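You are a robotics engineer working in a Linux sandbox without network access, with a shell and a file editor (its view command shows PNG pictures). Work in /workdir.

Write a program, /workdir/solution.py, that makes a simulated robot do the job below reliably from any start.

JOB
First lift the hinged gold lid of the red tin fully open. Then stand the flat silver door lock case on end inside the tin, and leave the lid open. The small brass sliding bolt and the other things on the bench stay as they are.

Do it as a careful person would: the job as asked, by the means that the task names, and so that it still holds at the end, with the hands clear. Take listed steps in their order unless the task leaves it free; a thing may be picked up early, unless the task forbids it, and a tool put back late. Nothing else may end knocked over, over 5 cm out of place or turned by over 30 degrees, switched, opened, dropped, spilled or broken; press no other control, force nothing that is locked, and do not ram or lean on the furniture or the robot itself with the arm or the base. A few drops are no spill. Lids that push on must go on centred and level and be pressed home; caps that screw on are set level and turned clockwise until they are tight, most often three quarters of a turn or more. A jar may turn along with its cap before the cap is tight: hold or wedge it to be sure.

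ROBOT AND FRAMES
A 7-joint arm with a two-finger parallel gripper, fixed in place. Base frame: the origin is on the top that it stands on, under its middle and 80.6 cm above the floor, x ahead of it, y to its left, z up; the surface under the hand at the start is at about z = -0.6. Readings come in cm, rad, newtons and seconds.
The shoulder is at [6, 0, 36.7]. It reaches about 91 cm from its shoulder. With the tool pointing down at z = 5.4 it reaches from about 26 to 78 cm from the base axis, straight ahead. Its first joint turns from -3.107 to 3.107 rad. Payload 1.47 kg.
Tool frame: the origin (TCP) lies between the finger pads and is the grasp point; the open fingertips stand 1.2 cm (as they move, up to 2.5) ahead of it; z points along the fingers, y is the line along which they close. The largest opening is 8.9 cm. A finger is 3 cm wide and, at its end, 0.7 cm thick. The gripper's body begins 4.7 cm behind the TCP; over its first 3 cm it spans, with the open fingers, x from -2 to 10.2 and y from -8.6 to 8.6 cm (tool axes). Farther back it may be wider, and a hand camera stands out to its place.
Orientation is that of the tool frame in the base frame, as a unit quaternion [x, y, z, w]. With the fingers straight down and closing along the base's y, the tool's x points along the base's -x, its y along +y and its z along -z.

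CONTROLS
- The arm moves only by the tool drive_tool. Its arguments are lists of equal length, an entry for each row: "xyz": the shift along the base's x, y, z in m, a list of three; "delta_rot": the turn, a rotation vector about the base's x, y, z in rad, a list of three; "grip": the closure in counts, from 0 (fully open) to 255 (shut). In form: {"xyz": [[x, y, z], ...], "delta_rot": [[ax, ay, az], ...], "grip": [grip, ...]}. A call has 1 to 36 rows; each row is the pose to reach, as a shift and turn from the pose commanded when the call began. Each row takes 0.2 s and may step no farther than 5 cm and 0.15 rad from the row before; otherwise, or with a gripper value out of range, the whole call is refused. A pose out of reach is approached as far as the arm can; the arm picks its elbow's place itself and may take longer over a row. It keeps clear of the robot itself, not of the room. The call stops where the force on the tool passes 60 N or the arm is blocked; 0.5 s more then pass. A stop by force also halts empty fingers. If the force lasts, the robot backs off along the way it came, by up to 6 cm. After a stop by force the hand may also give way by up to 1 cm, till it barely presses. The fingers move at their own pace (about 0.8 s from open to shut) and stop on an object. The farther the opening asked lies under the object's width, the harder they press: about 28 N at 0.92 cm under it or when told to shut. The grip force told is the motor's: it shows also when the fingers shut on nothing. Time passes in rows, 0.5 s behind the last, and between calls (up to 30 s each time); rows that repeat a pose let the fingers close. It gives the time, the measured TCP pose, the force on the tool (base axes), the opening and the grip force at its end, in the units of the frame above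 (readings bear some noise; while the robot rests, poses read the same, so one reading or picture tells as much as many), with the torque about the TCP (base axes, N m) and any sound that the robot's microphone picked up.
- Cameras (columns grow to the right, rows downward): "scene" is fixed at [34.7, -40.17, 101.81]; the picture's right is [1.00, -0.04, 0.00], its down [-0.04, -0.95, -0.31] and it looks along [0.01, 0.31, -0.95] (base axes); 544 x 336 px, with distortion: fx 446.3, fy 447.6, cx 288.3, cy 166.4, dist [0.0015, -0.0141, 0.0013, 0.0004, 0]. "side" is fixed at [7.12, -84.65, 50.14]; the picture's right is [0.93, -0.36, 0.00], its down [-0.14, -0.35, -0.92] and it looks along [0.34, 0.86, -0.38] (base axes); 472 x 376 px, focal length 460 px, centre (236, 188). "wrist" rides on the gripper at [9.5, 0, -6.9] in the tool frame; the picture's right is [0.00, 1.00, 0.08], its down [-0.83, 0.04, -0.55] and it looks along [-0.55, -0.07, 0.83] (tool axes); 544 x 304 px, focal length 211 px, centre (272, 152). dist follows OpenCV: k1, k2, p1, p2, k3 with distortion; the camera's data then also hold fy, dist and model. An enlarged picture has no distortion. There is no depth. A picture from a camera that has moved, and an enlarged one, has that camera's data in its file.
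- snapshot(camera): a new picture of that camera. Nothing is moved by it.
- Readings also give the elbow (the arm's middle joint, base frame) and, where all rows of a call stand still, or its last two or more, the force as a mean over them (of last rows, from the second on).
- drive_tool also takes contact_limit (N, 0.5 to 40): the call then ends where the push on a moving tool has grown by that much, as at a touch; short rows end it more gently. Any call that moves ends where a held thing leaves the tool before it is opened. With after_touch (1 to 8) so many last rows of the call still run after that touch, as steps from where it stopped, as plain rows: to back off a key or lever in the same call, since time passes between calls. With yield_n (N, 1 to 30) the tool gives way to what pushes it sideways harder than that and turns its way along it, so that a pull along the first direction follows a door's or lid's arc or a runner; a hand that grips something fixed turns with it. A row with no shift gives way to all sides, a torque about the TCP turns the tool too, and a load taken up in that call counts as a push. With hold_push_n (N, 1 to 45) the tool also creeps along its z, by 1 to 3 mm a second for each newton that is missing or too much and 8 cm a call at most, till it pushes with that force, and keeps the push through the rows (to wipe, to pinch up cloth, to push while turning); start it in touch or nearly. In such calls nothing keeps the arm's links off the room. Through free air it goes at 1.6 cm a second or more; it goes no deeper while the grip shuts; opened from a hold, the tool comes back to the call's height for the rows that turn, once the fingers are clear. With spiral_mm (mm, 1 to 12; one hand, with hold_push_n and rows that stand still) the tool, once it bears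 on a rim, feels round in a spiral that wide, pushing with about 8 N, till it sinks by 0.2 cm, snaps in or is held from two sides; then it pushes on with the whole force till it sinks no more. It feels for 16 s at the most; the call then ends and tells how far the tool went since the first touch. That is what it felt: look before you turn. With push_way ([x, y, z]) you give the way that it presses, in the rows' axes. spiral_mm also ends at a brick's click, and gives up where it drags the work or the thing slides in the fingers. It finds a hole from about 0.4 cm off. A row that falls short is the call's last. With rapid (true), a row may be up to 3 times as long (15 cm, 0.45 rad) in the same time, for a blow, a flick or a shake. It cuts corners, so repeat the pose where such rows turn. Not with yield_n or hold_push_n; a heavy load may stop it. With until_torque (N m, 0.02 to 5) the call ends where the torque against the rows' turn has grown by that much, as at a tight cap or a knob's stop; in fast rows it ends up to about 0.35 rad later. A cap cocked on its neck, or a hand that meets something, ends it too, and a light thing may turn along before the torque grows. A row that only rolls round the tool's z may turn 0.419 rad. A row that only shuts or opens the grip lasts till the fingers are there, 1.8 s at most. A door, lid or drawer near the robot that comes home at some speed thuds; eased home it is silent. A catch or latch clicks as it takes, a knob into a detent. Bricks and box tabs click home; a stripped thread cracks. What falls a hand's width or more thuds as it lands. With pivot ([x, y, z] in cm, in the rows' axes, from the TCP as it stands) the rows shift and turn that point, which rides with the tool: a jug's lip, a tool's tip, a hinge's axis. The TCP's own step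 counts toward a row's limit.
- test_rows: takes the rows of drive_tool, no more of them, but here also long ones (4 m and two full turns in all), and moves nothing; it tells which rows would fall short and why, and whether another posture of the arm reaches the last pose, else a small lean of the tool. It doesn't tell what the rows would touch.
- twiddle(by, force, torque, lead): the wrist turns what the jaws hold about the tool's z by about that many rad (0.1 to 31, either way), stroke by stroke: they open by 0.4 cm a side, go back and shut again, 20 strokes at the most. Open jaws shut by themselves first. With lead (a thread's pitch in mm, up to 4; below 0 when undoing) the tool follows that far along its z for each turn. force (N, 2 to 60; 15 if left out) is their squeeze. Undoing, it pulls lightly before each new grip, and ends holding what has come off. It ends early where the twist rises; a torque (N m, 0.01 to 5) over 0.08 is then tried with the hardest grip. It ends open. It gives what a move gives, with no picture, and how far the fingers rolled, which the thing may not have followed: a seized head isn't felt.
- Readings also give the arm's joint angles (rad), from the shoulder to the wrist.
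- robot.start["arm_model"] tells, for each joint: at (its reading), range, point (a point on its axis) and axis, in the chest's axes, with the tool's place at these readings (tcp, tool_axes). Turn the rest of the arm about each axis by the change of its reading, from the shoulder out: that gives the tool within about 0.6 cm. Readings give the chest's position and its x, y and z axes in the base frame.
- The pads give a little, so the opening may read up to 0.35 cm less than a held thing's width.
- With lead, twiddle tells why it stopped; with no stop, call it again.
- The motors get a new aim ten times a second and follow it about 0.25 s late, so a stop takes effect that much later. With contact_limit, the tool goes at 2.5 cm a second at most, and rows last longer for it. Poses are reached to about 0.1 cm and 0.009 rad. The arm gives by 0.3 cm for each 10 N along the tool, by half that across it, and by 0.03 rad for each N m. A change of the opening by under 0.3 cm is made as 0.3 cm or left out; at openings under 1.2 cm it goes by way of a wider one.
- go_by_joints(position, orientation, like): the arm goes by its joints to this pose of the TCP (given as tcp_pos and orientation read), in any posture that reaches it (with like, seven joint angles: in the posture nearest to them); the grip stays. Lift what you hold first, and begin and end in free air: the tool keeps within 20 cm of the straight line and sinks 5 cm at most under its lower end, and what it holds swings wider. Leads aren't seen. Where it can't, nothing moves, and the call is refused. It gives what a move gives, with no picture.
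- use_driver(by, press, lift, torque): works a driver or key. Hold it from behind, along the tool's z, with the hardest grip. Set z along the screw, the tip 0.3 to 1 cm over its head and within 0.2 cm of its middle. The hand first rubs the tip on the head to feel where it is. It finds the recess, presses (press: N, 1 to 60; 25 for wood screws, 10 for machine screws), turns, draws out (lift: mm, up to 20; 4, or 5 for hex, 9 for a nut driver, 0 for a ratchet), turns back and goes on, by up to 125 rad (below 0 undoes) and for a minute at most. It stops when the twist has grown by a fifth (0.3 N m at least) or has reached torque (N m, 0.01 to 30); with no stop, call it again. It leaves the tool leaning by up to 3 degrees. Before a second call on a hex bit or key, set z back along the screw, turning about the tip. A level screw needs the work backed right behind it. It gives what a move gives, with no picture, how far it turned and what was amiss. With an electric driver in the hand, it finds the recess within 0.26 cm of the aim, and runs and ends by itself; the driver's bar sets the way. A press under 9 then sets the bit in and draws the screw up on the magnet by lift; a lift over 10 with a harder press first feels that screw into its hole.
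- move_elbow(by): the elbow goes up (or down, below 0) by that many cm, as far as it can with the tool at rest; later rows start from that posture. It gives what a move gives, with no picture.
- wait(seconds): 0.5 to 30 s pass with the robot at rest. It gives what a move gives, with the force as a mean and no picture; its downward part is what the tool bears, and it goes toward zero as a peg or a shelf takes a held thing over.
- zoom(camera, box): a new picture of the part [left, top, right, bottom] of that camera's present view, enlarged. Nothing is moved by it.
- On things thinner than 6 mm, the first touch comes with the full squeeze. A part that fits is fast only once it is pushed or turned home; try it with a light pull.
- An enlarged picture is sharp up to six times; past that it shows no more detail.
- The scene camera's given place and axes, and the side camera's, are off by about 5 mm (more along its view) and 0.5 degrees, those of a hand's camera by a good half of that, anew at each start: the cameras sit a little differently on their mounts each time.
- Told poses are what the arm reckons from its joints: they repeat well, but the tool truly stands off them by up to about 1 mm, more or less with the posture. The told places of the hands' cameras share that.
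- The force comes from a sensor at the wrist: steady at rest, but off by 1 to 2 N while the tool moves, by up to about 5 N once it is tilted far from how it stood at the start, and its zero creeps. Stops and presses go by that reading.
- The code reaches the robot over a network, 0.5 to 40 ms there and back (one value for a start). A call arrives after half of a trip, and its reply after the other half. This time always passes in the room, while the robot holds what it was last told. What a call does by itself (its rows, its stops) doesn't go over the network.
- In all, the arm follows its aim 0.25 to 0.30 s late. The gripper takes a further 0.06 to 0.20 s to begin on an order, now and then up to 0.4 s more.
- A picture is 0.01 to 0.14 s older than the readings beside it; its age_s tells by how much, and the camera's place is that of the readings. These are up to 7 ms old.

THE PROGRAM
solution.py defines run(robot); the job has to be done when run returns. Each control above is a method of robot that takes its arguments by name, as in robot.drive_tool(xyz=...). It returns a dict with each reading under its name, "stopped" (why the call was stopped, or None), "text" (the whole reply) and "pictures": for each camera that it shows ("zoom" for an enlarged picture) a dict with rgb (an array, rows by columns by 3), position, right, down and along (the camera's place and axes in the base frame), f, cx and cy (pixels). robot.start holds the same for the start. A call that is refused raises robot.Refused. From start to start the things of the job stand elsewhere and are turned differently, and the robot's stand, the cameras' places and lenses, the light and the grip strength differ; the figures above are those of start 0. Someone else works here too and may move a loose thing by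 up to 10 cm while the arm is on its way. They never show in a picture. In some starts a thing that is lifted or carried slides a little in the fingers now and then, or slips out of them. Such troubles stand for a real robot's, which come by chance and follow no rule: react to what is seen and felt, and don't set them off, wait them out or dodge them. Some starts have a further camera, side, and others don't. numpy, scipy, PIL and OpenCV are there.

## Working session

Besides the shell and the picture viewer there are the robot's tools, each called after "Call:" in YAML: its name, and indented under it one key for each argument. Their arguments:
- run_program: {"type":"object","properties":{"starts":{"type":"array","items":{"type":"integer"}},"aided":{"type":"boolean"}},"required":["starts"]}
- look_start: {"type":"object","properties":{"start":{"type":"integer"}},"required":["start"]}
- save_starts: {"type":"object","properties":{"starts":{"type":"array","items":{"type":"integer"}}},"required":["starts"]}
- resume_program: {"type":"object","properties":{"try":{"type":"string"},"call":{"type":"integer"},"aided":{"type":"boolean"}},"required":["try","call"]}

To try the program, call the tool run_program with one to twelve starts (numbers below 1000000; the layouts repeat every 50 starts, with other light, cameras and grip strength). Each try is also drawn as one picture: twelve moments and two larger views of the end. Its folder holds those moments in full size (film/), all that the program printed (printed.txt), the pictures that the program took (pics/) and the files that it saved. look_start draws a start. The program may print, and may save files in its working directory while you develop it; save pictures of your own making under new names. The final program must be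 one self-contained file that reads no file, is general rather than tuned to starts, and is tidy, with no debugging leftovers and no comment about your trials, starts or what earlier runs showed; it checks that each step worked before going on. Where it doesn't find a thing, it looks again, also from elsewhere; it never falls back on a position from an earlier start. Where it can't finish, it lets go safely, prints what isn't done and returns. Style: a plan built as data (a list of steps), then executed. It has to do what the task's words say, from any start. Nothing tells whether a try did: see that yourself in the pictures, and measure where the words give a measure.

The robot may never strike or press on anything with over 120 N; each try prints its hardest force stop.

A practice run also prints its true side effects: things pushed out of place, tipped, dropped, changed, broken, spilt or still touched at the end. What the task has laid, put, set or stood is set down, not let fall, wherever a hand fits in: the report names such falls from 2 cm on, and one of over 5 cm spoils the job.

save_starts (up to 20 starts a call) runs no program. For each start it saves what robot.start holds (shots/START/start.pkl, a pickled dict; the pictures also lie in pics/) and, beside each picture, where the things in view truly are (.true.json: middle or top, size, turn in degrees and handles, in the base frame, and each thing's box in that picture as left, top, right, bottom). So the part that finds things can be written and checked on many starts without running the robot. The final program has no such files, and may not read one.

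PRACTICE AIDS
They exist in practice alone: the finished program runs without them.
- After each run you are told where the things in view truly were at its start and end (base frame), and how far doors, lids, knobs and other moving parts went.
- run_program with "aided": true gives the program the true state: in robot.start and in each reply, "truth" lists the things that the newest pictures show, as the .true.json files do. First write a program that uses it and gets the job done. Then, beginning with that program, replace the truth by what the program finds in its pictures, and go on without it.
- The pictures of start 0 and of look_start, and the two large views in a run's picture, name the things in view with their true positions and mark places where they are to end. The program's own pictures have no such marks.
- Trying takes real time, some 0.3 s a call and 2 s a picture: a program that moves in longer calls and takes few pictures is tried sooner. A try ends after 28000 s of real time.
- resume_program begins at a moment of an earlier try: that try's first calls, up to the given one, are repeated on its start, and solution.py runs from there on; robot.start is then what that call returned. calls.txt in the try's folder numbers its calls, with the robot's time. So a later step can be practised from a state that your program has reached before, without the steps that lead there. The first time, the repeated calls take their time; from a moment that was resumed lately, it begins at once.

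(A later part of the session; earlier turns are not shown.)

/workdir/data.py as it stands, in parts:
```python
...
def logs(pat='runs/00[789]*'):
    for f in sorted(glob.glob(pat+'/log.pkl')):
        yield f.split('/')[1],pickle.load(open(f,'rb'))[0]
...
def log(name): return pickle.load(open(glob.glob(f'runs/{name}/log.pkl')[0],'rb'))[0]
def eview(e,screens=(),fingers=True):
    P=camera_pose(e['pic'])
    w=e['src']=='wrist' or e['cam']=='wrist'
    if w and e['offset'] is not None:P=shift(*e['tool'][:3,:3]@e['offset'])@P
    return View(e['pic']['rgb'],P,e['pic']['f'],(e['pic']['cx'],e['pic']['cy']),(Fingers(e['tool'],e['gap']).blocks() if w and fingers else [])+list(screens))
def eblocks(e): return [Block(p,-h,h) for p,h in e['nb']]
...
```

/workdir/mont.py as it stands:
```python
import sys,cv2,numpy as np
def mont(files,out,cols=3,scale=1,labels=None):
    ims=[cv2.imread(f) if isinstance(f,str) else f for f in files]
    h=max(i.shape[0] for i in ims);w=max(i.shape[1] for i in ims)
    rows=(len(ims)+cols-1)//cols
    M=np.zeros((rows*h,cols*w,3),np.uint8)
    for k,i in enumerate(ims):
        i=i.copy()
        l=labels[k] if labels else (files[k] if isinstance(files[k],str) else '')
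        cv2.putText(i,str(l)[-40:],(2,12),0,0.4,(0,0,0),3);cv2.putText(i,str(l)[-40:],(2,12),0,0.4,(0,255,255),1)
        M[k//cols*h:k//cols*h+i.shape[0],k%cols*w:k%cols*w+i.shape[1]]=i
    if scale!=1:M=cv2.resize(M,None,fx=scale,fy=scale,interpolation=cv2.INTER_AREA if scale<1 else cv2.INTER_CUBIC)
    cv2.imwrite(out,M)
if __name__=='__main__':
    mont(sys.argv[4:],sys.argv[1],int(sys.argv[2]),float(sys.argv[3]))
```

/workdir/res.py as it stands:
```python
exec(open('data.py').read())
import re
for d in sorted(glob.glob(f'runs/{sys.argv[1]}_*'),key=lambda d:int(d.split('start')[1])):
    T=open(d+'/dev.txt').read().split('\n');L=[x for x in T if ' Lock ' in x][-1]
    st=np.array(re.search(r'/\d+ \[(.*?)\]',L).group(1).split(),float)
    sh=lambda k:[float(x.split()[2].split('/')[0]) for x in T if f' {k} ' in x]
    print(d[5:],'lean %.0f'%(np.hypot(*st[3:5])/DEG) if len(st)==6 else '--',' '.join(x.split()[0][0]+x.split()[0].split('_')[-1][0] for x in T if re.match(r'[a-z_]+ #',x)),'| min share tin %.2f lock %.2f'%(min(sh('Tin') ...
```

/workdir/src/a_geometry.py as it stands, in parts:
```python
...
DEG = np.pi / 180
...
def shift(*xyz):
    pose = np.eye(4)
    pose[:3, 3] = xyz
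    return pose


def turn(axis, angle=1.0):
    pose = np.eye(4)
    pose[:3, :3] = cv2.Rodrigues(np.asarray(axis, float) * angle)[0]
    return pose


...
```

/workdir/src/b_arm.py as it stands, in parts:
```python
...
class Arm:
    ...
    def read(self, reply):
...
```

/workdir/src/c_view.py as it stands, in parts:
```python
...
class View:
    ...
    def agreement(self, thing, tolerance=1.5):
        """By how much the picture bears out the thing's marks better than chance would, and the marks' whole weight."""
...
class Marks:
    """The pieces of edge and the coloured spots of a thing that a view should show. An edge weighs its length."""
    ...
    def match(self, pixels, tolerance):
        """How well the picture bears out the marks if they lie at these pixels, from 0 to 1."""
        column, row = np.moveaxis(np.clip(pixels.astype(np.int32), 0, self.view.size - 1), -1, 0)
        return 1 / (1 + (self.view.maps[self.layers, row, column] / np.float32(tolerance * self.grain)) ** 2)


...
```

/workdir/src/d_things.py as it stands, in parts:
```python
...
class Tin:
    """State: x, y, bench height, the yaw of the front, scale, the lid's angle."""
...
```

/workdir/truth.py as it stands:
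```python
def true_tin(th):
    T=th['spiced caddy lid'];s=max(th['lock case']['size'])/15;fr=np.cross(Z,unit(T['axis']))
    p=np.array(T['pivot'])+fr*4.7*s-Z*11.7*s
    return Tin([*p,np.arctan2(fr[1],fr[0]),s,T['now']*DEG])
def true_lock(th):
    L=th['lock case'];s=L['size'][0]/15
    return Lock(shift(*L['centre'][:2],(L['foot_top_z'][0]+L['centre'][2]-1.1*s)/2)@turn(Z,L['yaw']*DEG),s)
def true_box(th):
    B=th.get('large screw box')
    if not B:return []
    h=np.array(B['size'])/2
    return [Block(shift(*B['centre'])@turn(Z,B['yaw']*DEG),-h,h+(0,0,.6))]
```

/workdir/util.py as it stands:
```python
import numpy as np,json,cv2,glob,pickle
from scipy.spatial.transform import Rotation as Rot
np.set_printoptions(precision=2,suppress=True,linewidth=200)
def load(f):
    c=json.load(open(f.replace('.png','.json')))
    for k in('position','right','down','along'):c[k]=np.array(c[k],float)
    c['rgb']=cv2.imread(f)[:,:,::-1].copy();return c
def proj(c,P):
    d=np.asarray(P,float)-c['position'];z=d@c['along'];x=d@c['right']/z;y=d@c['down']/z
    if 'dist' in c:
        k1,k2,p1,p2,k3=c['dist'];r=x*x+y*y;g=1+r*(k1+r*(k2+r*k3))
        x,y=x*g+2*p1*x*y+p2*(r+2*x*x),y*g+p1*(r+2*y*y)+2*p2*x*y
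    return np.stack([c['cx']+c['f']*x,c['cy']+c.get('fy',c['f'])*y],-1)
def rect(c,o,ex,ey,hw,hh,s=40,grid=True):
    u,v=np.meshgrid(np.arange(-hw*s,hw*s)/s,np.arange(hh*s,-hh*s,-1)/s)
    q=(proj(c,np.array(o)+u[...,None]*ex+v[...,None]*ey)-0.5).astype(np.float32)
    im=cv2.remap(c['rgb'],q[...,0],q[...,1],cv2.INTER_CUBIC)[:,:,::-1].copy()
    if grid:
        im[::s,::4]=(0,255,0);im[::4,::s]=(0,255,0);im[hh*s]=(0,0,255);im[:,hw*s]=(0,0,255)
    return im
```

```bash
cd /workdir && cat > t8.py <<'E'
from data import *
import re
out=[];ang=[]
for name,L in logs('runs/01[2-6]*'):
    txt=open(f'runs/{name}/dev.txt').read()
    for i,e in enumerate(L):
        if e['tag']=='find_tin' and L[i-1]['tag']=='find_tin':
            m=re.search(r'\[%d\] Tin (\S+) \[(.*?)\] err \[(.*?)\]'%i,txt)
            if not m:continue
            t=Tin(np.array(m.group(2).split(),float));er=np.array(m.group(3).split(),float)
            sh=[np.divide(*eview(x,eblocks(x)).agreement(t)) for x in L[i-1:i+1]]
            out.append((min(sh),max(sh),name,i));ang.append(er)
for o in sorted(out)[:8]:print('%.2f %.2f'%o[:2],*o[2:])
ang=np.array(ang);print(len(ang));print(np.percentile(ang,[1,5,50,95,98],axis=0))
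E
python t8.py
```

```text
0.23 0.48 013_start2 23
0.25 0.46 014_start2 22
0.26 0.47 012_start2 22
0.27 0.53 016_start14 14
0.28 0.49 012_start5 6
0.28 0.44 012_start6 27
0.28 0.49 014_start12 13
0.30 0.47 012_start6 6
98
[[-0.23 -0.2  -0.17 -0.71 -0.15 -1.01]
 [-0.12 -0.12 -0.13 -0.64 -0.1  -0.73]
 [-0.02 -0.02  0.13  0.06 -0.02  0.07]
 [ 0.11  0.13  0.33  0.8   0.07  1.58]
 [ 0.12  0.16  0.41  1.01  0.08  2.82]]
```

Call:
run_program:
  starts: [19,14,15,3,20,21]
  aided: true

```text
start 19: the program ran to its end; ended at 208 s after 142 calls; force stops 0; side effects: none; picture: runs/018_start19/film.png
truly, at the start (base frame, cm): spiced caddy lid middle [30.6, -33.2, 12.8], turned to 8.3 degrees (shut 0.0, open 105.0); lock case middle [66.6, 1.0, 0.9], turned -8.0 degrees; spiced tea caddy middle [30.6, -33.2, 5.7], turned -83.0 degrees
truly, at the end (base frame, cm): spiced caddy lid middle [37.1, -32.6, 16.5], turned to 104.8 degrees (shut 0.0, open 105.0); lock case middle [30.6, -32.0, 7.8], turned -80.0 degrees; inside of the spiced caddy top [30.7, -33.5, 0.0], turned -82.0 degrees; lock latch middle [31.4, -35.1, 5.2], slid to -0.0 (shut 0.0, open 1.1); spiced tea caddy middle [30.7, -33.5, 5.7], turned -82.0 degrees; digital caliper middle [30.8, -14.4, 0.3], turned -61.0 degrees; caliper jaw middle [28.9, -8.4, 0.5], slid to -0.0 (shut 0.0, open 11.0); sliding clamp middle [38.2, -2.4, 0.7], turned -38.0 degrees; blue clamp jaw middle [37.6, -0.6, 0.7], slid to -3.39 (shut -3.4, open 10.7); bolt knob middle [50.5, -4.2, 1.1], slid to -0.0 (shut 0.0, open 3.2); barrel bolt middle [50.6, -4.7, 0.7], turned -86.0 degrees
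truly, parts that move: spiced caddy lid turns from 0 (shut) to 105 (open) degrees: 8.3 at the start, 7.7 to 105 on the way, 104.8 at the end; caliper jaw slides from 0 (shut) to 110 (open) mm: -0 at the start, -0 to -0 on the way, -0 at the end; blue clamp jaw slides from -34 (shut) to 107 (open) mm: -33.9 at the start, -33.9 to -33.9 on the way, -33.9 at the end; bolt knob slides from 0 (shut) to 32 (open) mm: -0 at the start, -0 to -0 on the way, -0 at the end; gauge fence slides from 0 (shut) to 76 (open) mm: 0 at the start, 0 to 0 on the way, 0 at the end; lock latch slides from 0 (shut) to 11 (open) mm: -0 at the start, -0 to -0 on the way, -0 at the end; strap hinge leaf turns from 0 (shut) to 175 (open) degrees: -0 at the start, -0 to -0 on the way, -0 at the end; top leg of the rule turns from 0 (shut) to 180 (open) degrees: 0 at the start, 0 to 0 on the way, 0 at the end
Done: the lid is open and the lock case stands in the tin.

start 14: the program ran to its end; ended at 300 s after 203 calls; force stops 0; side effects: none; picture: runs/018_start14/film.png
truly, at the start (base frame, cm): spiced caddy lid middle [13.2, -56.0, 12.1], turned to -0.0 degrees (shut 0.0, open 105.0); lock case middle [43.2, -54.3, 1.1], turned -50.0 degrees; spiced tea caddy middle [13.1, -56.0, 5.8], turned 118.0 degrees; digital caliper middle [8.9, -37.4, 0.5], turned -116.0 degrees; caliper jaw middle [12.7, -32.5, 0.7], slid to -0.0 (shut 0.0, open 11.0)
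truly, at the end (base frame, cm): spiced caddy lid middle [7.0, -59.7, 16.5], turned to 105.0 degrees (shut 0.0, open 105.0); lock case middle [12.7, -57.3, 7.2], turned 124.0 degrees; inside of the spiced caddy top [12.7, -57.0, 0.2], turned 116.0 degrees; lock latch middle [10.8, -54.5, 5.4], slid to 0.18 (shut 0.0, open 1.1); spiced tea caddy middle [12.7, -57.0, 5.8], turned 116.0 degrees; digital caliper middle [8.9, -37.4, 0.5], turned -116.0 degrees; door spindle middle [37.5, -63.2, 0.4], turned -14.0 degrees; door spindle middle [39.3, -57.5, 0.4], turned -53.0 degrees; caliper jaw middle [12.7, -32.5, 0.7], slid to -0.0 (shut 0.0, open 11.0); bolt knob middle [36.1, -39.9, 1.2], slid to -0.0 (shut 0.0, open 2.8); blue clamp jaw middle [24.5, -32.0, 0.9], slid to -3.31 (shut -3.3, open 10.4); barrel bolt middle [36.5, -40.2, 0.8], turned -35.0 degrees; sliding clamp middle [23.4, -33.5, 0.9], turned -93.0 degrees
truly, parts that move: spiced caddy lid turns from 0 (shut) to 105 (open) degrees: -0 at the start, -0 to 105 on the way, 105 at the end; caliper jaw slides from 0 (shut) to 110 (open) mm: -0 at the start, -0 to -0 on the way, -0 at the end; blue clamp jaw slides from -33 (shut) to 104 (open) mm: -33.1 at the start, -33.1 to -33.1 on the way, -33.1 at the end; gauge fence slides from 0 (shut) to 79 (open) mm: 0 at the start, 0 to 0 on the way, 0 at the end; bolt knob slides from 0 (shut) to 28 (open) mm: -0 at the start, -0 to -0 on the way, -0 at the end; bevel tongue turns from 0 (shut) to 90 (open) degrees: 0 at the start, 0 to 0 on the way, 0 at the end; steel butt hinge leaf turns from 0 (shut) to 175 (open) degrees: -0 at the start, -0 to -0 on the way, -0 at the end; strap hinge leaf turns from 0 (shut) to 175 (open) degrees: -0 at the start,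 -0 to -0 on the way, -0 at the end
Could not pick up the lock case: the lock case is not where it was
Done: the lid is open and the lock case stands in the tin.

start 15: the program ran to its end; ended at 520 s after 339 calls; force stops 0; side effects: none; picture: runs/018_start15/film.png
truly, at the start (base frame, cm): spiced caddy lid middle [22.1, -57.4, 12.6], turned to -0.0 degrees (shut 0.0, open 105.0); lock case middle [52.4, -48.8, 0.9], turned -46.0 degrees; pencil gauge middle [41.4, -20.7, 1.7], turned -121.0 degrees; gauge fence middle [39.9, -23.2, 1.8], slid to 0.0 (shut 0.0, open 7.8); bevel tongue middle [37.2, -4.6, 1.8], turned to 0.0 degrees (shut 0.0, open 90.0); strap hinge middle [46.2, -17.7, -0.1], turned -66.0 degrees; grinding disc middle [58.2, -34.7, 9.3], turned -36.0 degrees; steel butt hinge leaf middle [47.6, -11.2, -0.1], turned to -0.0 degrees (shut 0.0, open 175.0); sliding bevel middle [37.2, -4.8, 0.6], turned -88.0 degrees; red clamp jaw middle [28.9, -7.2, 0.8], slid to -3.64 (shut -3.6, open 11.4); sliding clamp middle [31.0, -31.8, 0.8], turned -86.0 degrees; strap hinge leaf middle [49.2, -24.2, -0.1], turned to -0.0 degrees (shut 0.0, open 175.0); steel butt hinge middle [49.8, -7.9, -0.1], turned -124.0 degrees; brass butt hinge leaf middle [46.0, -2.8, -0.1], turned to -0.0 degrees (shut 0.0, open 175.0); blue clamp jaw middle [32.0, -30.1, 0.8], slid to -3.64 (shut -3.6, open 11.4); masking film roll middle [66.5, -11.6, 6.5], turned -69.0 degrees
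truly, at the end (base frame, cm): spiced caddy lid middle [17.5, -52.7, 17.2], turned to 103.8 degrees (shut 0.0, open 105.0); lock case middle [22.4, -56.8, 7.3], turned 53.0 degrees; inside of the spiced caddy top [22.7, -56.7, 0.0], turned 53.0 degrees; lock latch middle [24.3, -53.7, 5.4], slid to 0.21 (shut 0.0, open 1.2); spiced tea caddy middle [22.7, -56.7, 5.9], turned 53.0 degrees; bolt knob middle [37.6, -41.0, 1.0], slid to -0.0 (shut 0.0, open 2.9); barrel bolt middle [37.6, -41.5, 0.6], turned -85.0 degrees; digital caliper middle [20.9, -37.1, 0.3], turned -81.0 degrees; door spindle middle [49.4, -59.1, 0.1], turned -13.0 degrees; door spindle middle [49.9, -53.6, 0.1], turned -46.0 degrees; caliper jaw middle [21.2, -30.8, 0.5], slid to -0.0 (shut 0.0, open 11.0); blue clamp jaw middle [32.0, -30.1, 0.8], slid to -3.64 (shut -3.6, open 11.4)
truly, parts that move: spiced caddy lid turns from 0 (shut) to 105 (open) degrees: -0 at the start, -0 to 105 on the way, 103.8 at the end; gauge fence slides from 0 (shut) to 78 (open) mm: 0 at the start, 0 to 0 on the way, 0 at the end; bevel tongue turns from 0 (shut) to 90 (open) degrees: 0 at the start, 0 to 0 on the way, 0 at the end; steel butt hinge leaf turns from 0 (shut) to 175 (open) degrees: -0 at the start, -0 to -0 on the way, -0 at the end; red clamp jaw slides from -36 (shut) to 114 (open) mm: -36.4 at the start, -36.4 to -36.4 on the way, -36.4 at the end; strap hinge leaf turns from 0 (shut) to 175 (open) degrees: -0 at the start, -0 to -0 on the way, -0 at the end; brass butt hinge leaf turns from 0 (shut) to 175 (open) degrees: -0 at the start, -0 to -0 on the way, -0 at the end; blue clamp jaw slides from -36 (shut) to 114 (open) mm: -36.4 at the start, -36.4 to -36.4 on the way, -36.4 at the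 end
Could not pick up the lock case: the lock case is not where it was
Could not pick up the lock case: the lock case is not where it was
Could not pick up the lock case: the lock case is not where it was
Could not pick up the lock case: the lock case is not where it was
Could not pick up the lock case: the lock case is not where it was
Could not pick up the lock case: the lock case is not where it was
Could not pick up the lock case: the lock case is not where it was
Done: the lid is open and the lock case stands in the tin.

start 3: the program ran to its end; ended at 251 s after 163 calls; force stops 0; side effects: none; picture: runs/018_start3/film.png
truly, at the start (base frame, cm): spiced caddy lid middle [3.9, -52.2, 12.6], turned to -0.0 degrees (shut 0.0, open 105.0); lock case middle [47.1, -48.2, 1.0], turned -50.0 degrees; gauge fence middle [33.9, -25.1, 2.0], slid to 0.0 (shut 0.0, open 8.4); grinding disc middle [58.7, -34.4, 9.1], turned -63.0 degrees; pencil gauge middle [33.4, -22.0, 2.0], turned -82.0 degrees; blue clamp jaw middle [26.6, -28.6, 0.9], slid to -3.64 (shut -3.6, open 11.4); bolt knob middle [31.7, -41.2, 1.1], slid to -0.0 (shut 0.0, open 2.8); barrel bolt middle [32.1, -41.5, 0.7], turned -34.0 degrees; sliding clamp middle [25.5, -30.4, 0.9], turned -87.0 degrees
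truly, at the end (base frame, cm): spiced caddy lid middle [5.1, -46.1, 17.1], turned to 104.8 degrees (shut 0.0, open 105.0); lock case middle [2.4, -52.7, 7.2], turned 46.0 degrees; lock latch middle [4.6, -49.6, 5.5], slid to -0.0 (shut 0.0, open 1.2); spiced tea caddy middle [3.8, -52.6, 6.0], turned -11.0 degrees; digital caliper middle [12.5, -33.9, 0.3], turned -71.0 degrees; caliper jaw middle [11.7, -27.7, 0.6], slid to -0.0 (shut 0.0, open 11.0); bolt knob middle [31.7, -41.2, 1.1], slid to -0.0 (shut 0.0, open 2.8); barrel bolt middle [32.1, -41.5, 0.7], turned -34.0 degrees
truly, parts that move: spiced caddy lid turns from 0 (shut) to 105 (open) degrees: -0 at the start, -0 to 105 on the way, 104.8 at the end; gauge fence slides from 0 (shut) to 84 (open) mm: 0 at the start, 0 to 0 on the way, 0 at the end; blue clamp jaw slides from -36 (shut) to 114 (open) mm: -36.4 at the start, -36.4 to -36.4 on the way, -36.4 at the end; bolt knob slides from 0 (shut) to 28 (open) mm: -0 at the start, -0 to -0 on the way, -0 at the end; strap hinge leaf turns from 0 (shut) to 175 (open) degrees: -0 at the start, -0 to -0 on the way, -0 at the end; steel butt hinge leaf turns from 0 (shut) to 175 (open) degrees: -0 at the start, -0 to -0 on the way, -0 at the end; bevel tongue turns from 0 (shut) to 90 (open) degrees: 0 at the start, 0 to 0 on the way, 0 at the end; red clamp jaw slides from -36 (shut) to 114 (open) mm: -36.4 at the start, -36.4 to -36.4 on the way, -36.4 at the end
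Could not pick up the lock case: the lock case is not where it was
Done: the lid is open and the lock case stands in the tin.

start 20: the program ran to its end; ended at 337 s after 245 calls; force stops 0; side effects: none; picture: runs/018_start20/film.png
truly, at the start (base frame, cm): spiced caddy lid middle [39.6, -48.2, 13.6], turned to 20.5 degrees (shut 0.0, open 105.0); lock case middle [68.3, -7.6, 0.9], turned -15.0 degrees; spiced tea caddy middle [39.9, -48.1, 5.6], turned 121.0 degrees
truly, at the end (base frame, cm): spiced caddy lid middle [34.0, -51.0, 16.2], turned to 103.5 degrees (shut 0.0, open 105.0); lock case middle [39.8, -48.0, 7.0], turned 118.0 degrees; inside of the spiced caddy top [39.4, -47.9, 0.0], turned 120.0 degrees; lock latch middle [37.9, -45.1, 5.1], slid to 0.13 (shut 0.0, open 1.1); spiced tea caddy middle [39.4, -47.9, 5.6], turned 120.0 degrees; digital caliper middle [30.7, -21.0, 0.3], turned -88.0 degrees
truly, parts that move: spiced caddy lid turns from 0 (shut) to 105 (open) degrees: 20.5 at the start, 19.8 to 105 on the way, 103.5 at the end; caliper jaw slides from 0 (shut) to 110 (open) mm: -0 at the start, -0 to -0 on the way, -0 at the end; blue clamp jaw slides from -36 (shut) to 114 (open) mm: -36.4 at the start, -36.4 to -36.4 on the way, -36.4 at the end; bolt knob slides from 0 (shut) to 28 (open) mm: -0 at the start, -0 to -0 on the way, -0 at the end; gauge fence slides from 0 (shut) to 77 (open) mm: 0 at the start, 0 to 0 on the way, 0 at the end; lock latch slides from 0 (shut) to 11 (open) mm: -0 at the start, -0 to 1.3 on the way, 1.3 at the end; strap hinge leaf turns from 0 (shut) to 175 (open) degrees: -0 at the start, -0 to -0 on the way, -0 at the end; top leg of the rule turns from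 0 (shut) to 180 (open) degrees: 0 at the start, 0 to 0 on the way, 0 at the end
Could not pick up the lock case: the lock case does not sit in the fingers as it should
Could not pick up the lock case: the lock case does not sit in the fingers as it should
Done: the lid is open and the lock case stands in the tin.

start 21: the program ran to its end; ended at 213 s after 141 calls; force stops 0; side effects: none; picture: runs/018_start21/film.png
truly, at the start (base frame, cm): spiced caddy lid middle [76.0, 10.1, 11.5], turned to 9.0 degrees (shut 0.0, open 105.0); lock case middle [70.5, 46.5, 0.1], turned 37.0 degrees; gauge fence middle [39.9, 35.8, 1.1], slid to 0.0 (shut 0.0, open 8.0); sliding clamp middle [50.2, 25.7, 0.1], turned -1.0 degrees; pencil gauge middle [36.9, 35.8, 1.0], turned 0.0 degrees; blue clamp jaw middle [48.5, 26.8, 0.1], slid to -3.64 (shut -3.6, open 11.4); caliper jaw middle [50.2, 15.9, -0.3], slid to -0.0 (shut 0.0, open 11.0); red clamp jaw middle [25.5, 25.9, 0.1], slid to -3.64 (shut -3.6, open 11.4); grinding disc middle [55.4, 52.4, 7.7], turned 64.0 degrees
truly, at the end (base frame, cm): spiced caddy lid middle [77.7, 16.0, 15.0], turned to 104.7 degrees (shut 0.0, open 105.0); lock case middle [74.7, 10.8, 6.7], turned -25.0 degrees; inside of the spiced caddy top [75.9, 10.2, -0.8], turned -17.0 degrees; lock latch middle [77.6, 9.7, 4.3], slid to -0.0 (shut 0.0, open 1.1); spiced tea caddy middle [75.9, 10.2, 4.7], turned -17.0 degrees; digital caliper middle [54.8, 11.6, -0.5], turned -31.0 degrees; caliper jaw middle [50.2, 15.9, -0.3], slid to -0.0 (shut 0.0, open 11.0); blue clamp jaw middle [48.5, 26.8, 0.1], slid to -3.64 (shut -3.6, open 11.4); sliding clamp middle [50.2, 25.7, 0.1], turned -1.0 degrees
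truly, parts that move: spiced caddy lid turns from 0 (shut) to 105 (open) degrees: 9 at the start, 8.8 to 105 on the way, 104.7 at the end; gauge fence slides from 0 (shut) to 80 (open) mm: 0 at the start, 0 to 0 on the way, 0 at the end; blue clamp jaw slides from -36 (shut) to 114 (open) mm: -36.4 at the start, -36.4 to -36.4 on the way, -36.4 at the end; caliper jaw slides from 0 (shut) to 110 (open) mm: -0 at the start, -0 to -0 on the way, -0 at the end; red clamp jaw slides from -36 (shut) to 114 (open) mm: -36.4 at the start, -36.4 to -36.4 on the way, -36.4 at the end; bolt knob slides from 0 (shut) to 29 (open) mm: -0 at the start, -0 to -0 on the way, -0 at the end; strap hinge leaf turns from 0 (shut) to 175 (open) degrees: -0 at the start, -0 to -0 on the way, -0 at the end; lock latch slides from 0 (shut) to 11 (open) mm: -0 at the start, -0 to -0 on the way, -0 at the end
Done: the lid is open and the lock case stands in the tin.
```

```bash
cd /workdir && python res.py 018; head -2 runs/018_start15/dev.txt; grep -A7 "^pick_lock" runs/018_start15/dev.txt | head -24 | cut -c1-150; echo; sed -n '/^pick_lock/,$p' runs/018_start20/dev.txt | grep -v "Lock -\?0.[012]\|Carton\|Tin" | cut -c1-150; echo; sed -n '/^stand_lock/,$p' runs/018_start3/dev.txt | grep -v "Lock -\?0.[012]\|Carton" | cut -c1-150
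```

```text
018_start3 lean 17 cc ft fl sl ft pl fl pl sl ft fl ee | min share tin 0.43 lock -0.01 carton [0.5, 0.48] short ['0.0'] ref 0 324s
018_start14 lean 14 cc ft fl sl ft sl ft pl fl pl sl ft fl ee | min share tin 0.43 lock -0.06 carton [0.5, 0.48] short ['0.0'] ref 0 376s
018_start15 lean 15 cc ft fl sl ft pl fl pl fl pl fl pl fl pl fl pl fl pl fl pl sl ft fl ee | min share tin 0.38 lock 0.19 carton [0.41, 0.46, 0.45, 0.48, 0.47, 0.46, 0.49, 0.45] short ['0.0'] ref 0 624s
018_start19 lean 2 cc ft fl sl ft pl sl ft fl ee | min share tin 0.43 lock 0.13 carton [0.5] short ['0.0'] ref 1 266s
018_start20 lean 14 cc ft fl sl ft pl ft fl pl ft fl pl sl ft fl ee | min share tin 0.35 lock 0.16 carton [0.53, 0.57, 0.58] short ['0.0'] ref 1 419s
018_start21 lean 3 cc ft fl sl ft pl sl ft fl ee | min share tin 0.31 lock 0.13 carton [0.51] short ['0.0'] ref 0 278s
calibrate #0 0s
  [3] Fingers 0.68/24 [-0.07 -0.02 -0.26] 
pick_lock #73 123s
  end -1 dip 45 lean 0 swing 0 c4.7
  [15] Lock 0.45/82 [ 0.15  0.17 -0.39 -0.    0.    0.  ] err [-0.12  0.17  0.29] s-0.010
  [16] Lock 0.42/81 [ 0.17  0.16 -0.46 -0.    0.   -0.  ] err [-0.1   0.15  0.21] s-0.010
>> Could not pick up the lock case: the lock case is not where it was
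find_lock #87 155s
  [17] Lock 0.49/78 [ 52.43 -48.52   0.18   5.49   1.06] err [0.03 0.28 0.45] s-0.013
  [18] Lock 0.35/154 [ 52.37 -48.53   0.3    5.49   1.06] err [-0.03  0.27  0.57] s-0.009
--
pick_lock #100 172s
  end -1 dip 45 lean -8 swing 4 c6.4
  [19] Lock 0.48/82 [ 0.02 -0.17 -0.42  0.   -0.    0.  ] err [-0.14  0.14  0.14] s-0.009
  [20] Lock 0.45/82 [ 0.05 -0.16 -0.47  0.    0.    0.  ] err [-0.11  0.12  0.1 ] s-0.009
  [21] Lock 0.44/78 [ 0.06 -0.17 -0.53  0.    0.    0.  ] err [-0.1   0.11  0.04] s-0.009
>> Could not pick up the lock case: the lock case is not where it was
find_lock #117 212s
  [22] Lock 0.49/78 [ 52.43 -48.51   0.19   5.49   1.06] err [0.03 0.29 0.46] s-0.010
--
pick_lock #130 228s
  end -1 dip 45 lean -8 swing 4 c6.6
  [24] Lock 0.46/82 [-0.03 -0.19 -0.34  0.   -0.   -0.  ] err [-0.15  0.15  0.16] s-0.011
  [25] Lock 0.47/82 [ 0.02 -0.2  -0.4   0.   -0.   -0.  ] err [-0.12  0.11  0.1 ] s-0.011
  [26] Lock 0.47/78 [ 0.03 -0.2  -0.46 -0.   -0.   -0.  ] err [-0.11  0.1   0.04] s-0.011
>> Could not pick up the lock case: the lock case is not where it was

pick_lock #72 108s
  end -1 dip 68 lean -14 swing 14 c10.7
  [14] Lock 0.54/78 [-0.09  0.06  0.    0.   -0.   -0.  ] err [-0.11  0.03 -0.1 ] s0.006
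  [15] Lock 0.53/79 [-0.11  0.07 -0.05  0.   -0.    0.  ] err [-0.12  0.05 -0.15] s0.006
  stop#85 drive_tool in row 16: TOUCH [63.78, -6.94, 3.09] [0.1, 0.2, 0.1] [-0.02, 0.01, -0.01]
  stop#86 drive_tool in row 4: TOUCH [63.79, -6.97, 3.08] [0.2, 0.7, 0.8] [0.01, 0.02, -0.01]
  left 0.56 [0.2 0.7 0.8]
  [16] Lock 0.52/77 [-0.09  0.08 -0.11  0.   -0.   -0.  ] err [-0.1   0.06 -0.21] s0.006
  gap 5.35
  stop#93 drive_tool in row 7: the held thing left the tool; the commanded pose is now the measured one [63.6, -8.22, 7.2] [0.3, 0.1, -0.3] [0.0, 0.01
  [17] Lock 0.44/71 [-1.51 -0.22  3.24  0.02 -0.14  0.01] err [ 0.08 -0.17  0.31] s0.006
  [17] Lock 0.44/71 [-1.54 -0.22  3.24  0.01 -0.14  0.01] err [ 0.06 -0.17  0.33] s0.006
>> Could not pick up the lock case: the lock case does not sit in the fingers as it should
find_tin #96 152s
find_lock #109 170s
  [20] Lock 0.53/78 [67.79 -7.94 -0.41 -0.04  1.03] err [-0.01 -0.04 -0.17] s0.016
  [21] Lock 0.46/148 [67.77 -7.96 -0.31  6.25  1.02] err [-0.03 -0.06 -0.08] s0.012
pick_lock #121 188s
  end -1 dip 45 lean -6 swing 4 c5.3
  [22] Lock 0.55/80 [ 0.05 -0.01 -0.14  0.   -0.    0.  ] err [ 0.02 -0.08 -0.22] s0.012
  [23] Lock 0.52/78 [ 0.04 -0.03 -0.1   0.   -0.   -0.  ] err [ 0.   -0.09 -0.18] s0.012
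  stop#134 drive_tool in row 18: TOUCH [63.06, -7.98, 2.67] [0.1, 0.6, -0.5] [-0.03, -0.06, -0.06]
  stop#135 drive_tool in row 4: TOUCH [63.04, -7.97, 2.69] [-0.3, 0.6, -0.1] [-0.03, -0.06, -0.07]
  left 0.54 [-0.3  0.6 -0.1]
  [24] Lock 0.51/76 [ 0.03 -0.02 -0.09  0.   -0.   -0.  ] err [-0.   -0.08 -0.17] s0.012
  gap 5.35
  stop#142 drive_tool in row 5: the held thing left the tool; the commanded pose is now the measured one [62.89, -8.32, 5.6] [0.0, 0.7, -1.3] [-0.03, 
  [25] Lock 0.45/58 [-1.69  0.15  1.86 -0.02 -0.06  0.01] err [-0.05  0.04  0.2 ] s0.012
  [25] Lock 0.45/58 [-1.69  0.14  1.85 -0.02 -0.06  0.01] err [-0.05  0.03  0.21] s0.012
>> Could not pick up the lock case: the lock case does not sit in the fingers as it should
find_tin #145 238s
find_lock #158 254s
  [28] Lock 0.52/75 [68.01 -8.39 -0.42  0.04  1.01] err [ 0.11  0.01 -0.2 ] s0.002
  [29] Lock 0.47/143 [67.9  -8.42 -0.22  0.05  1.02] err [-0.   -0.02 -0.  ] s0.007
pick_lock #170 272s
  end -1 dip 45 lean 0 swing 0 c4.2
  [30] Lock 0.56/79 [ 0.01 -0.02 -0.13  0.   -0.   -0.  ] err [ 0.01 -0.05 -0.14] s0.007
  [31] Lock 0.55/77 [ 0.   -0.05 -0.11  0.   -0.   -0.  ] err [ 0.   -0.07 -0.11] s0.007
  stop#183 drive_tool in row 18: TOUCH [63.17, -8.64, 2.31] [-0.3, 0.6, -0.3] [-0.04, -0.08, -0.08]
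  stop#184 drive_tool in row 3: TOUCH [63.17, -8.64, 2.31] [-0.4, 0.7, -0.1] [-0.05, -0.07, -0.08]
  left 0.45 [-0.4  0.7 -0.1]
  [32] Lock 0.52/74 [-0.02 -0.05 -0.12  0.   -0.   -0.  ] err [-0.02 -0.07 -0.12] s0.007
  gap 5.31
  [33] Lock 0.59/66 [-0.2   0.04 -0.03  0.01  0.01  0.01] err [-0.07 -0.06 -0.17] s0.007
  [33] Lock 0.59/65 [-0.08  0.06 -0.12  0.01 -0.01  0.01] err [-0.06 -0.07 -0.11] s0.007
  [33] Lock 0.59/65 [-0.08  0.06 -0.12  0.01 -0.01  0.01] err [-0.06 -0.07 -0.11] s0.007
stand_lock #191 322s
  refused go_by_joints it found no way there; nothing moved
  c3.3 short 0.0 [-0.7  -0.07 -0.71]
  [34] Lock 0.50/69 [ 0.18 -0.01  0.83  0.   -0.12 -0.  ] err [-0.26 -0.09  0.02] s0.007
  [34] Lock 0.50/69 [ 0.18 -0.01  0.82  0.   -0.12  0.  ] err [-0.26 -0.1   0.02] s0.007
  [34] Lock 0.40/28 [-1.36  0.11  0.26  0.03 -1.68 -0.02] err [-4.39 -1.88  6.47] s0.007
  [34] Lock 0.50/69 [ 0.18 -0.01  0.83  0.   -0.12 -0.  ] err [-0.26 -0.09  0.02] s0.007
  c1.5 short 0.0 [-0.62 -0.07 -0.78]
  [35] Lock 0.49/69 [ 0.15 -0.01  0.82  0.   -0.12  0.  ] err [-0.2  -0.2   0.01] s0.007
  [35] Lock 0.49/69 [ 0.18 -0.02  0.79  0.   -0.12  0.01] err [-0.18 -0.18  0.01] s0.007
  [35] Lock 0.49/69 [ 0.18 -0.02  0.79  0.   -0.12  0.01] err [-0.18 -0.18  0.01] s0.007
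  stop#215 drive_tool in row 14: TOUCH [41.37, -47.35, 13.82] [-0.6, -0.1, -2.4] [0.06, -0.11, 0.0]
  stop#216 drive_tool in row 4: TOUCH [41.38, -47.33, 13.82] [-0.6, -0.1, -2.3] [0.05, -0.1, 0.01]
  left 0.90 [-0.6 -0.1 -2.3]
find_tin #220 391s
find_lock #233 405s
  [41] Lock 0.41/109 [-0.16 -1.68 -0.46  0.25 -0.02  0.02] err [ 0.01  0.   -0.16] s0.006
>> Done: the lid is open and the lock case stands in the tin.
end #245 419s

stand_lock #118 228s
  c4.8 short 0.0 [-0.12 -0.73 -0.67]
  [22] Lock 0.46/74 [-0.27  0.01  0.04  0.01  0.05  0.01] err [-0.1   0.07  0.01] s-0.003
  [22] Lock 0.47/74 [-0.28 -0.    0.02  0.01  0.05  0.01] err [-0.09  0.07  0.03] s-0.003
  [22] Lock 0.47/74 [-0.28 -0.    0.02  0.01  0.05  0.01] err [-0.09  0.07  0.03] s-0.003
  [23] Tin 0.43/57 [  4.12 -51.97  -0.16   4.5    1.07   1.81] err [ 0.07  0.03  0.12  0.16 -0.01 -0.07]
  [24] Tin 0.56/42 [  4.09 -51.97  -0.14   4.5    1.07   1.82] err [ 0.04  0.04  0.14  0.13 -0.01  0.31]
  stop#133 drive_tool in row 13: TOUCH [5.54, -52.54, 13.17] [-0.1, 0.1, -4.0] [-0.04, -0.08, 0.03]
  stop#134 drive_tool in row 3: TOUCH [5.61, -52.42, 13.15] [0.5, 0.2, -3.7] [-0.05, 0.06, 0.08]
  left 0.83 [ 0.5  0.2 -3.7]
find_tin #138 293s
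  [26] Tin 0.47/215 [  3.81 -52.6   -0.17   4.52   1.07   1.83] err [ 0.01  0.01  0.11  0.27 -0.01  0.18]
find_lock #151 308s
  [28] Lock 0.49/87 [ 1.6  -2.57 -0.68  0.17  0.24  0.05] err [ 0.07 -0.03 -0.06] s-0.001
>> Done: the lid is open and the lock case stands in the tin.
end #163 324s
```

```bash
cd /workdir && cat truth.py; cat > t9.py <<'E'
from data import *
from scipy.optimize import minimize
for name in sys.argv[1:]:
    L=log(name)
    E=[e for e in L if e['tag'] in('find_tin','seek_lock_on_bench') and e['src']=='wrist'][:8]
    V=[eview(e) for e in E];P0=[v.pose.copy() for v in V];F=[v.focal for v in V]
    T=[true_tin(e['th']) if e['tag']=='find_tin' else true_lock(e['th']) for e in E]
    def f(p):
        s=0
        for v,P,f0,t in zip(V,P0,F,T):
            v.pose=P@shift(0,3,13)@turn(p[:3]*DEG)@shift(0,-3,-13+13*-p[3]/100);v.eye=v.pose[:3,3];v.focal=f0*(1+p[3]/100)
            M=Marks(v,t);s+=M.match(M.pixels,1.5)@M.weights/M.weights.sum()
        return -s/len(V)
    r=minimize(f,np.zeros(4),method='Nelder-Mead',options=dict(initial_simplex=np.vstack([np.zeros(4),.4*np.eye(4)]),xatol=.02,fatol=1e-4))
    print(name,E[0]['offset'],r.x,'%.3f %.3f'%(-f(np.zeros(4)),-r.fun))
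E
python t9.py 018_start15 016_start15 014_start2 012_start5 012_start6 018_start3 018_start20 018_start21
```

```text
def true_tin(th):
    T=th['spiced caddy lid'];s=max(th['lock case']['size'])/15;fr=np.cross(Z,unit(T['axis']))
    p=np.array(T['pivot'])+fr*4.7*s-Z*11.7*s
    return Tin([*p,np.arctan2(fr[1],fr[0]),s,T['now']*DEG])
def true_lock(th):
    L=th['lock case'];s=L['size'][0]/15
    return Lock(shift(*L['centre'][:2],(L['foot_top_z'][0]+L['centre'][2]-1.1*s)/2)@turn(Z,L['yaw']*DEG),s)
def true_box(th):
    B=th.get('large screw box')
    if not B:return []
    h=np.array(B['size'])/2
    return [Block(shift(*B['centre'])@turn(Z,B['yaw']*DEG),-h,h+(0,0,.6))]
018_start15 [0.07 0.02 0.26] [ 0.59  0.15  0.17 -0.31] 0.628 0.812
016_start15 [0.08 0.03 0.28] [ 0.54  0.08  0.34 -0.24] 0.731 0.857
014_start2 [ 0.03 -0.45  0.31] [ 0.44 -0.42 -0.16  0.25] 0.727 0.850
012_start5 [ 0.13 -0.04  0.05] [ 0.56 -0.23 -0.16 -0.05] 0.696 0.827
012_start6 [-0.09 -0.14  0.54] [ 0.51  0.37  0.46 -0.63] 0.674 0.802
018_start3 [0.05 0.04 0.44] [-0.07 -0.16  0.04  0.06] 0.817 0.829
018_start20 [ 0.11 -0.15  0.  ] [-0.14  0.13 -0.24  0.13] 0.779 0.811
018_start21 [ 0.18  0.14 -0.29] [0.2  0.01 0.08 0.11] 0.787 0.819
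```

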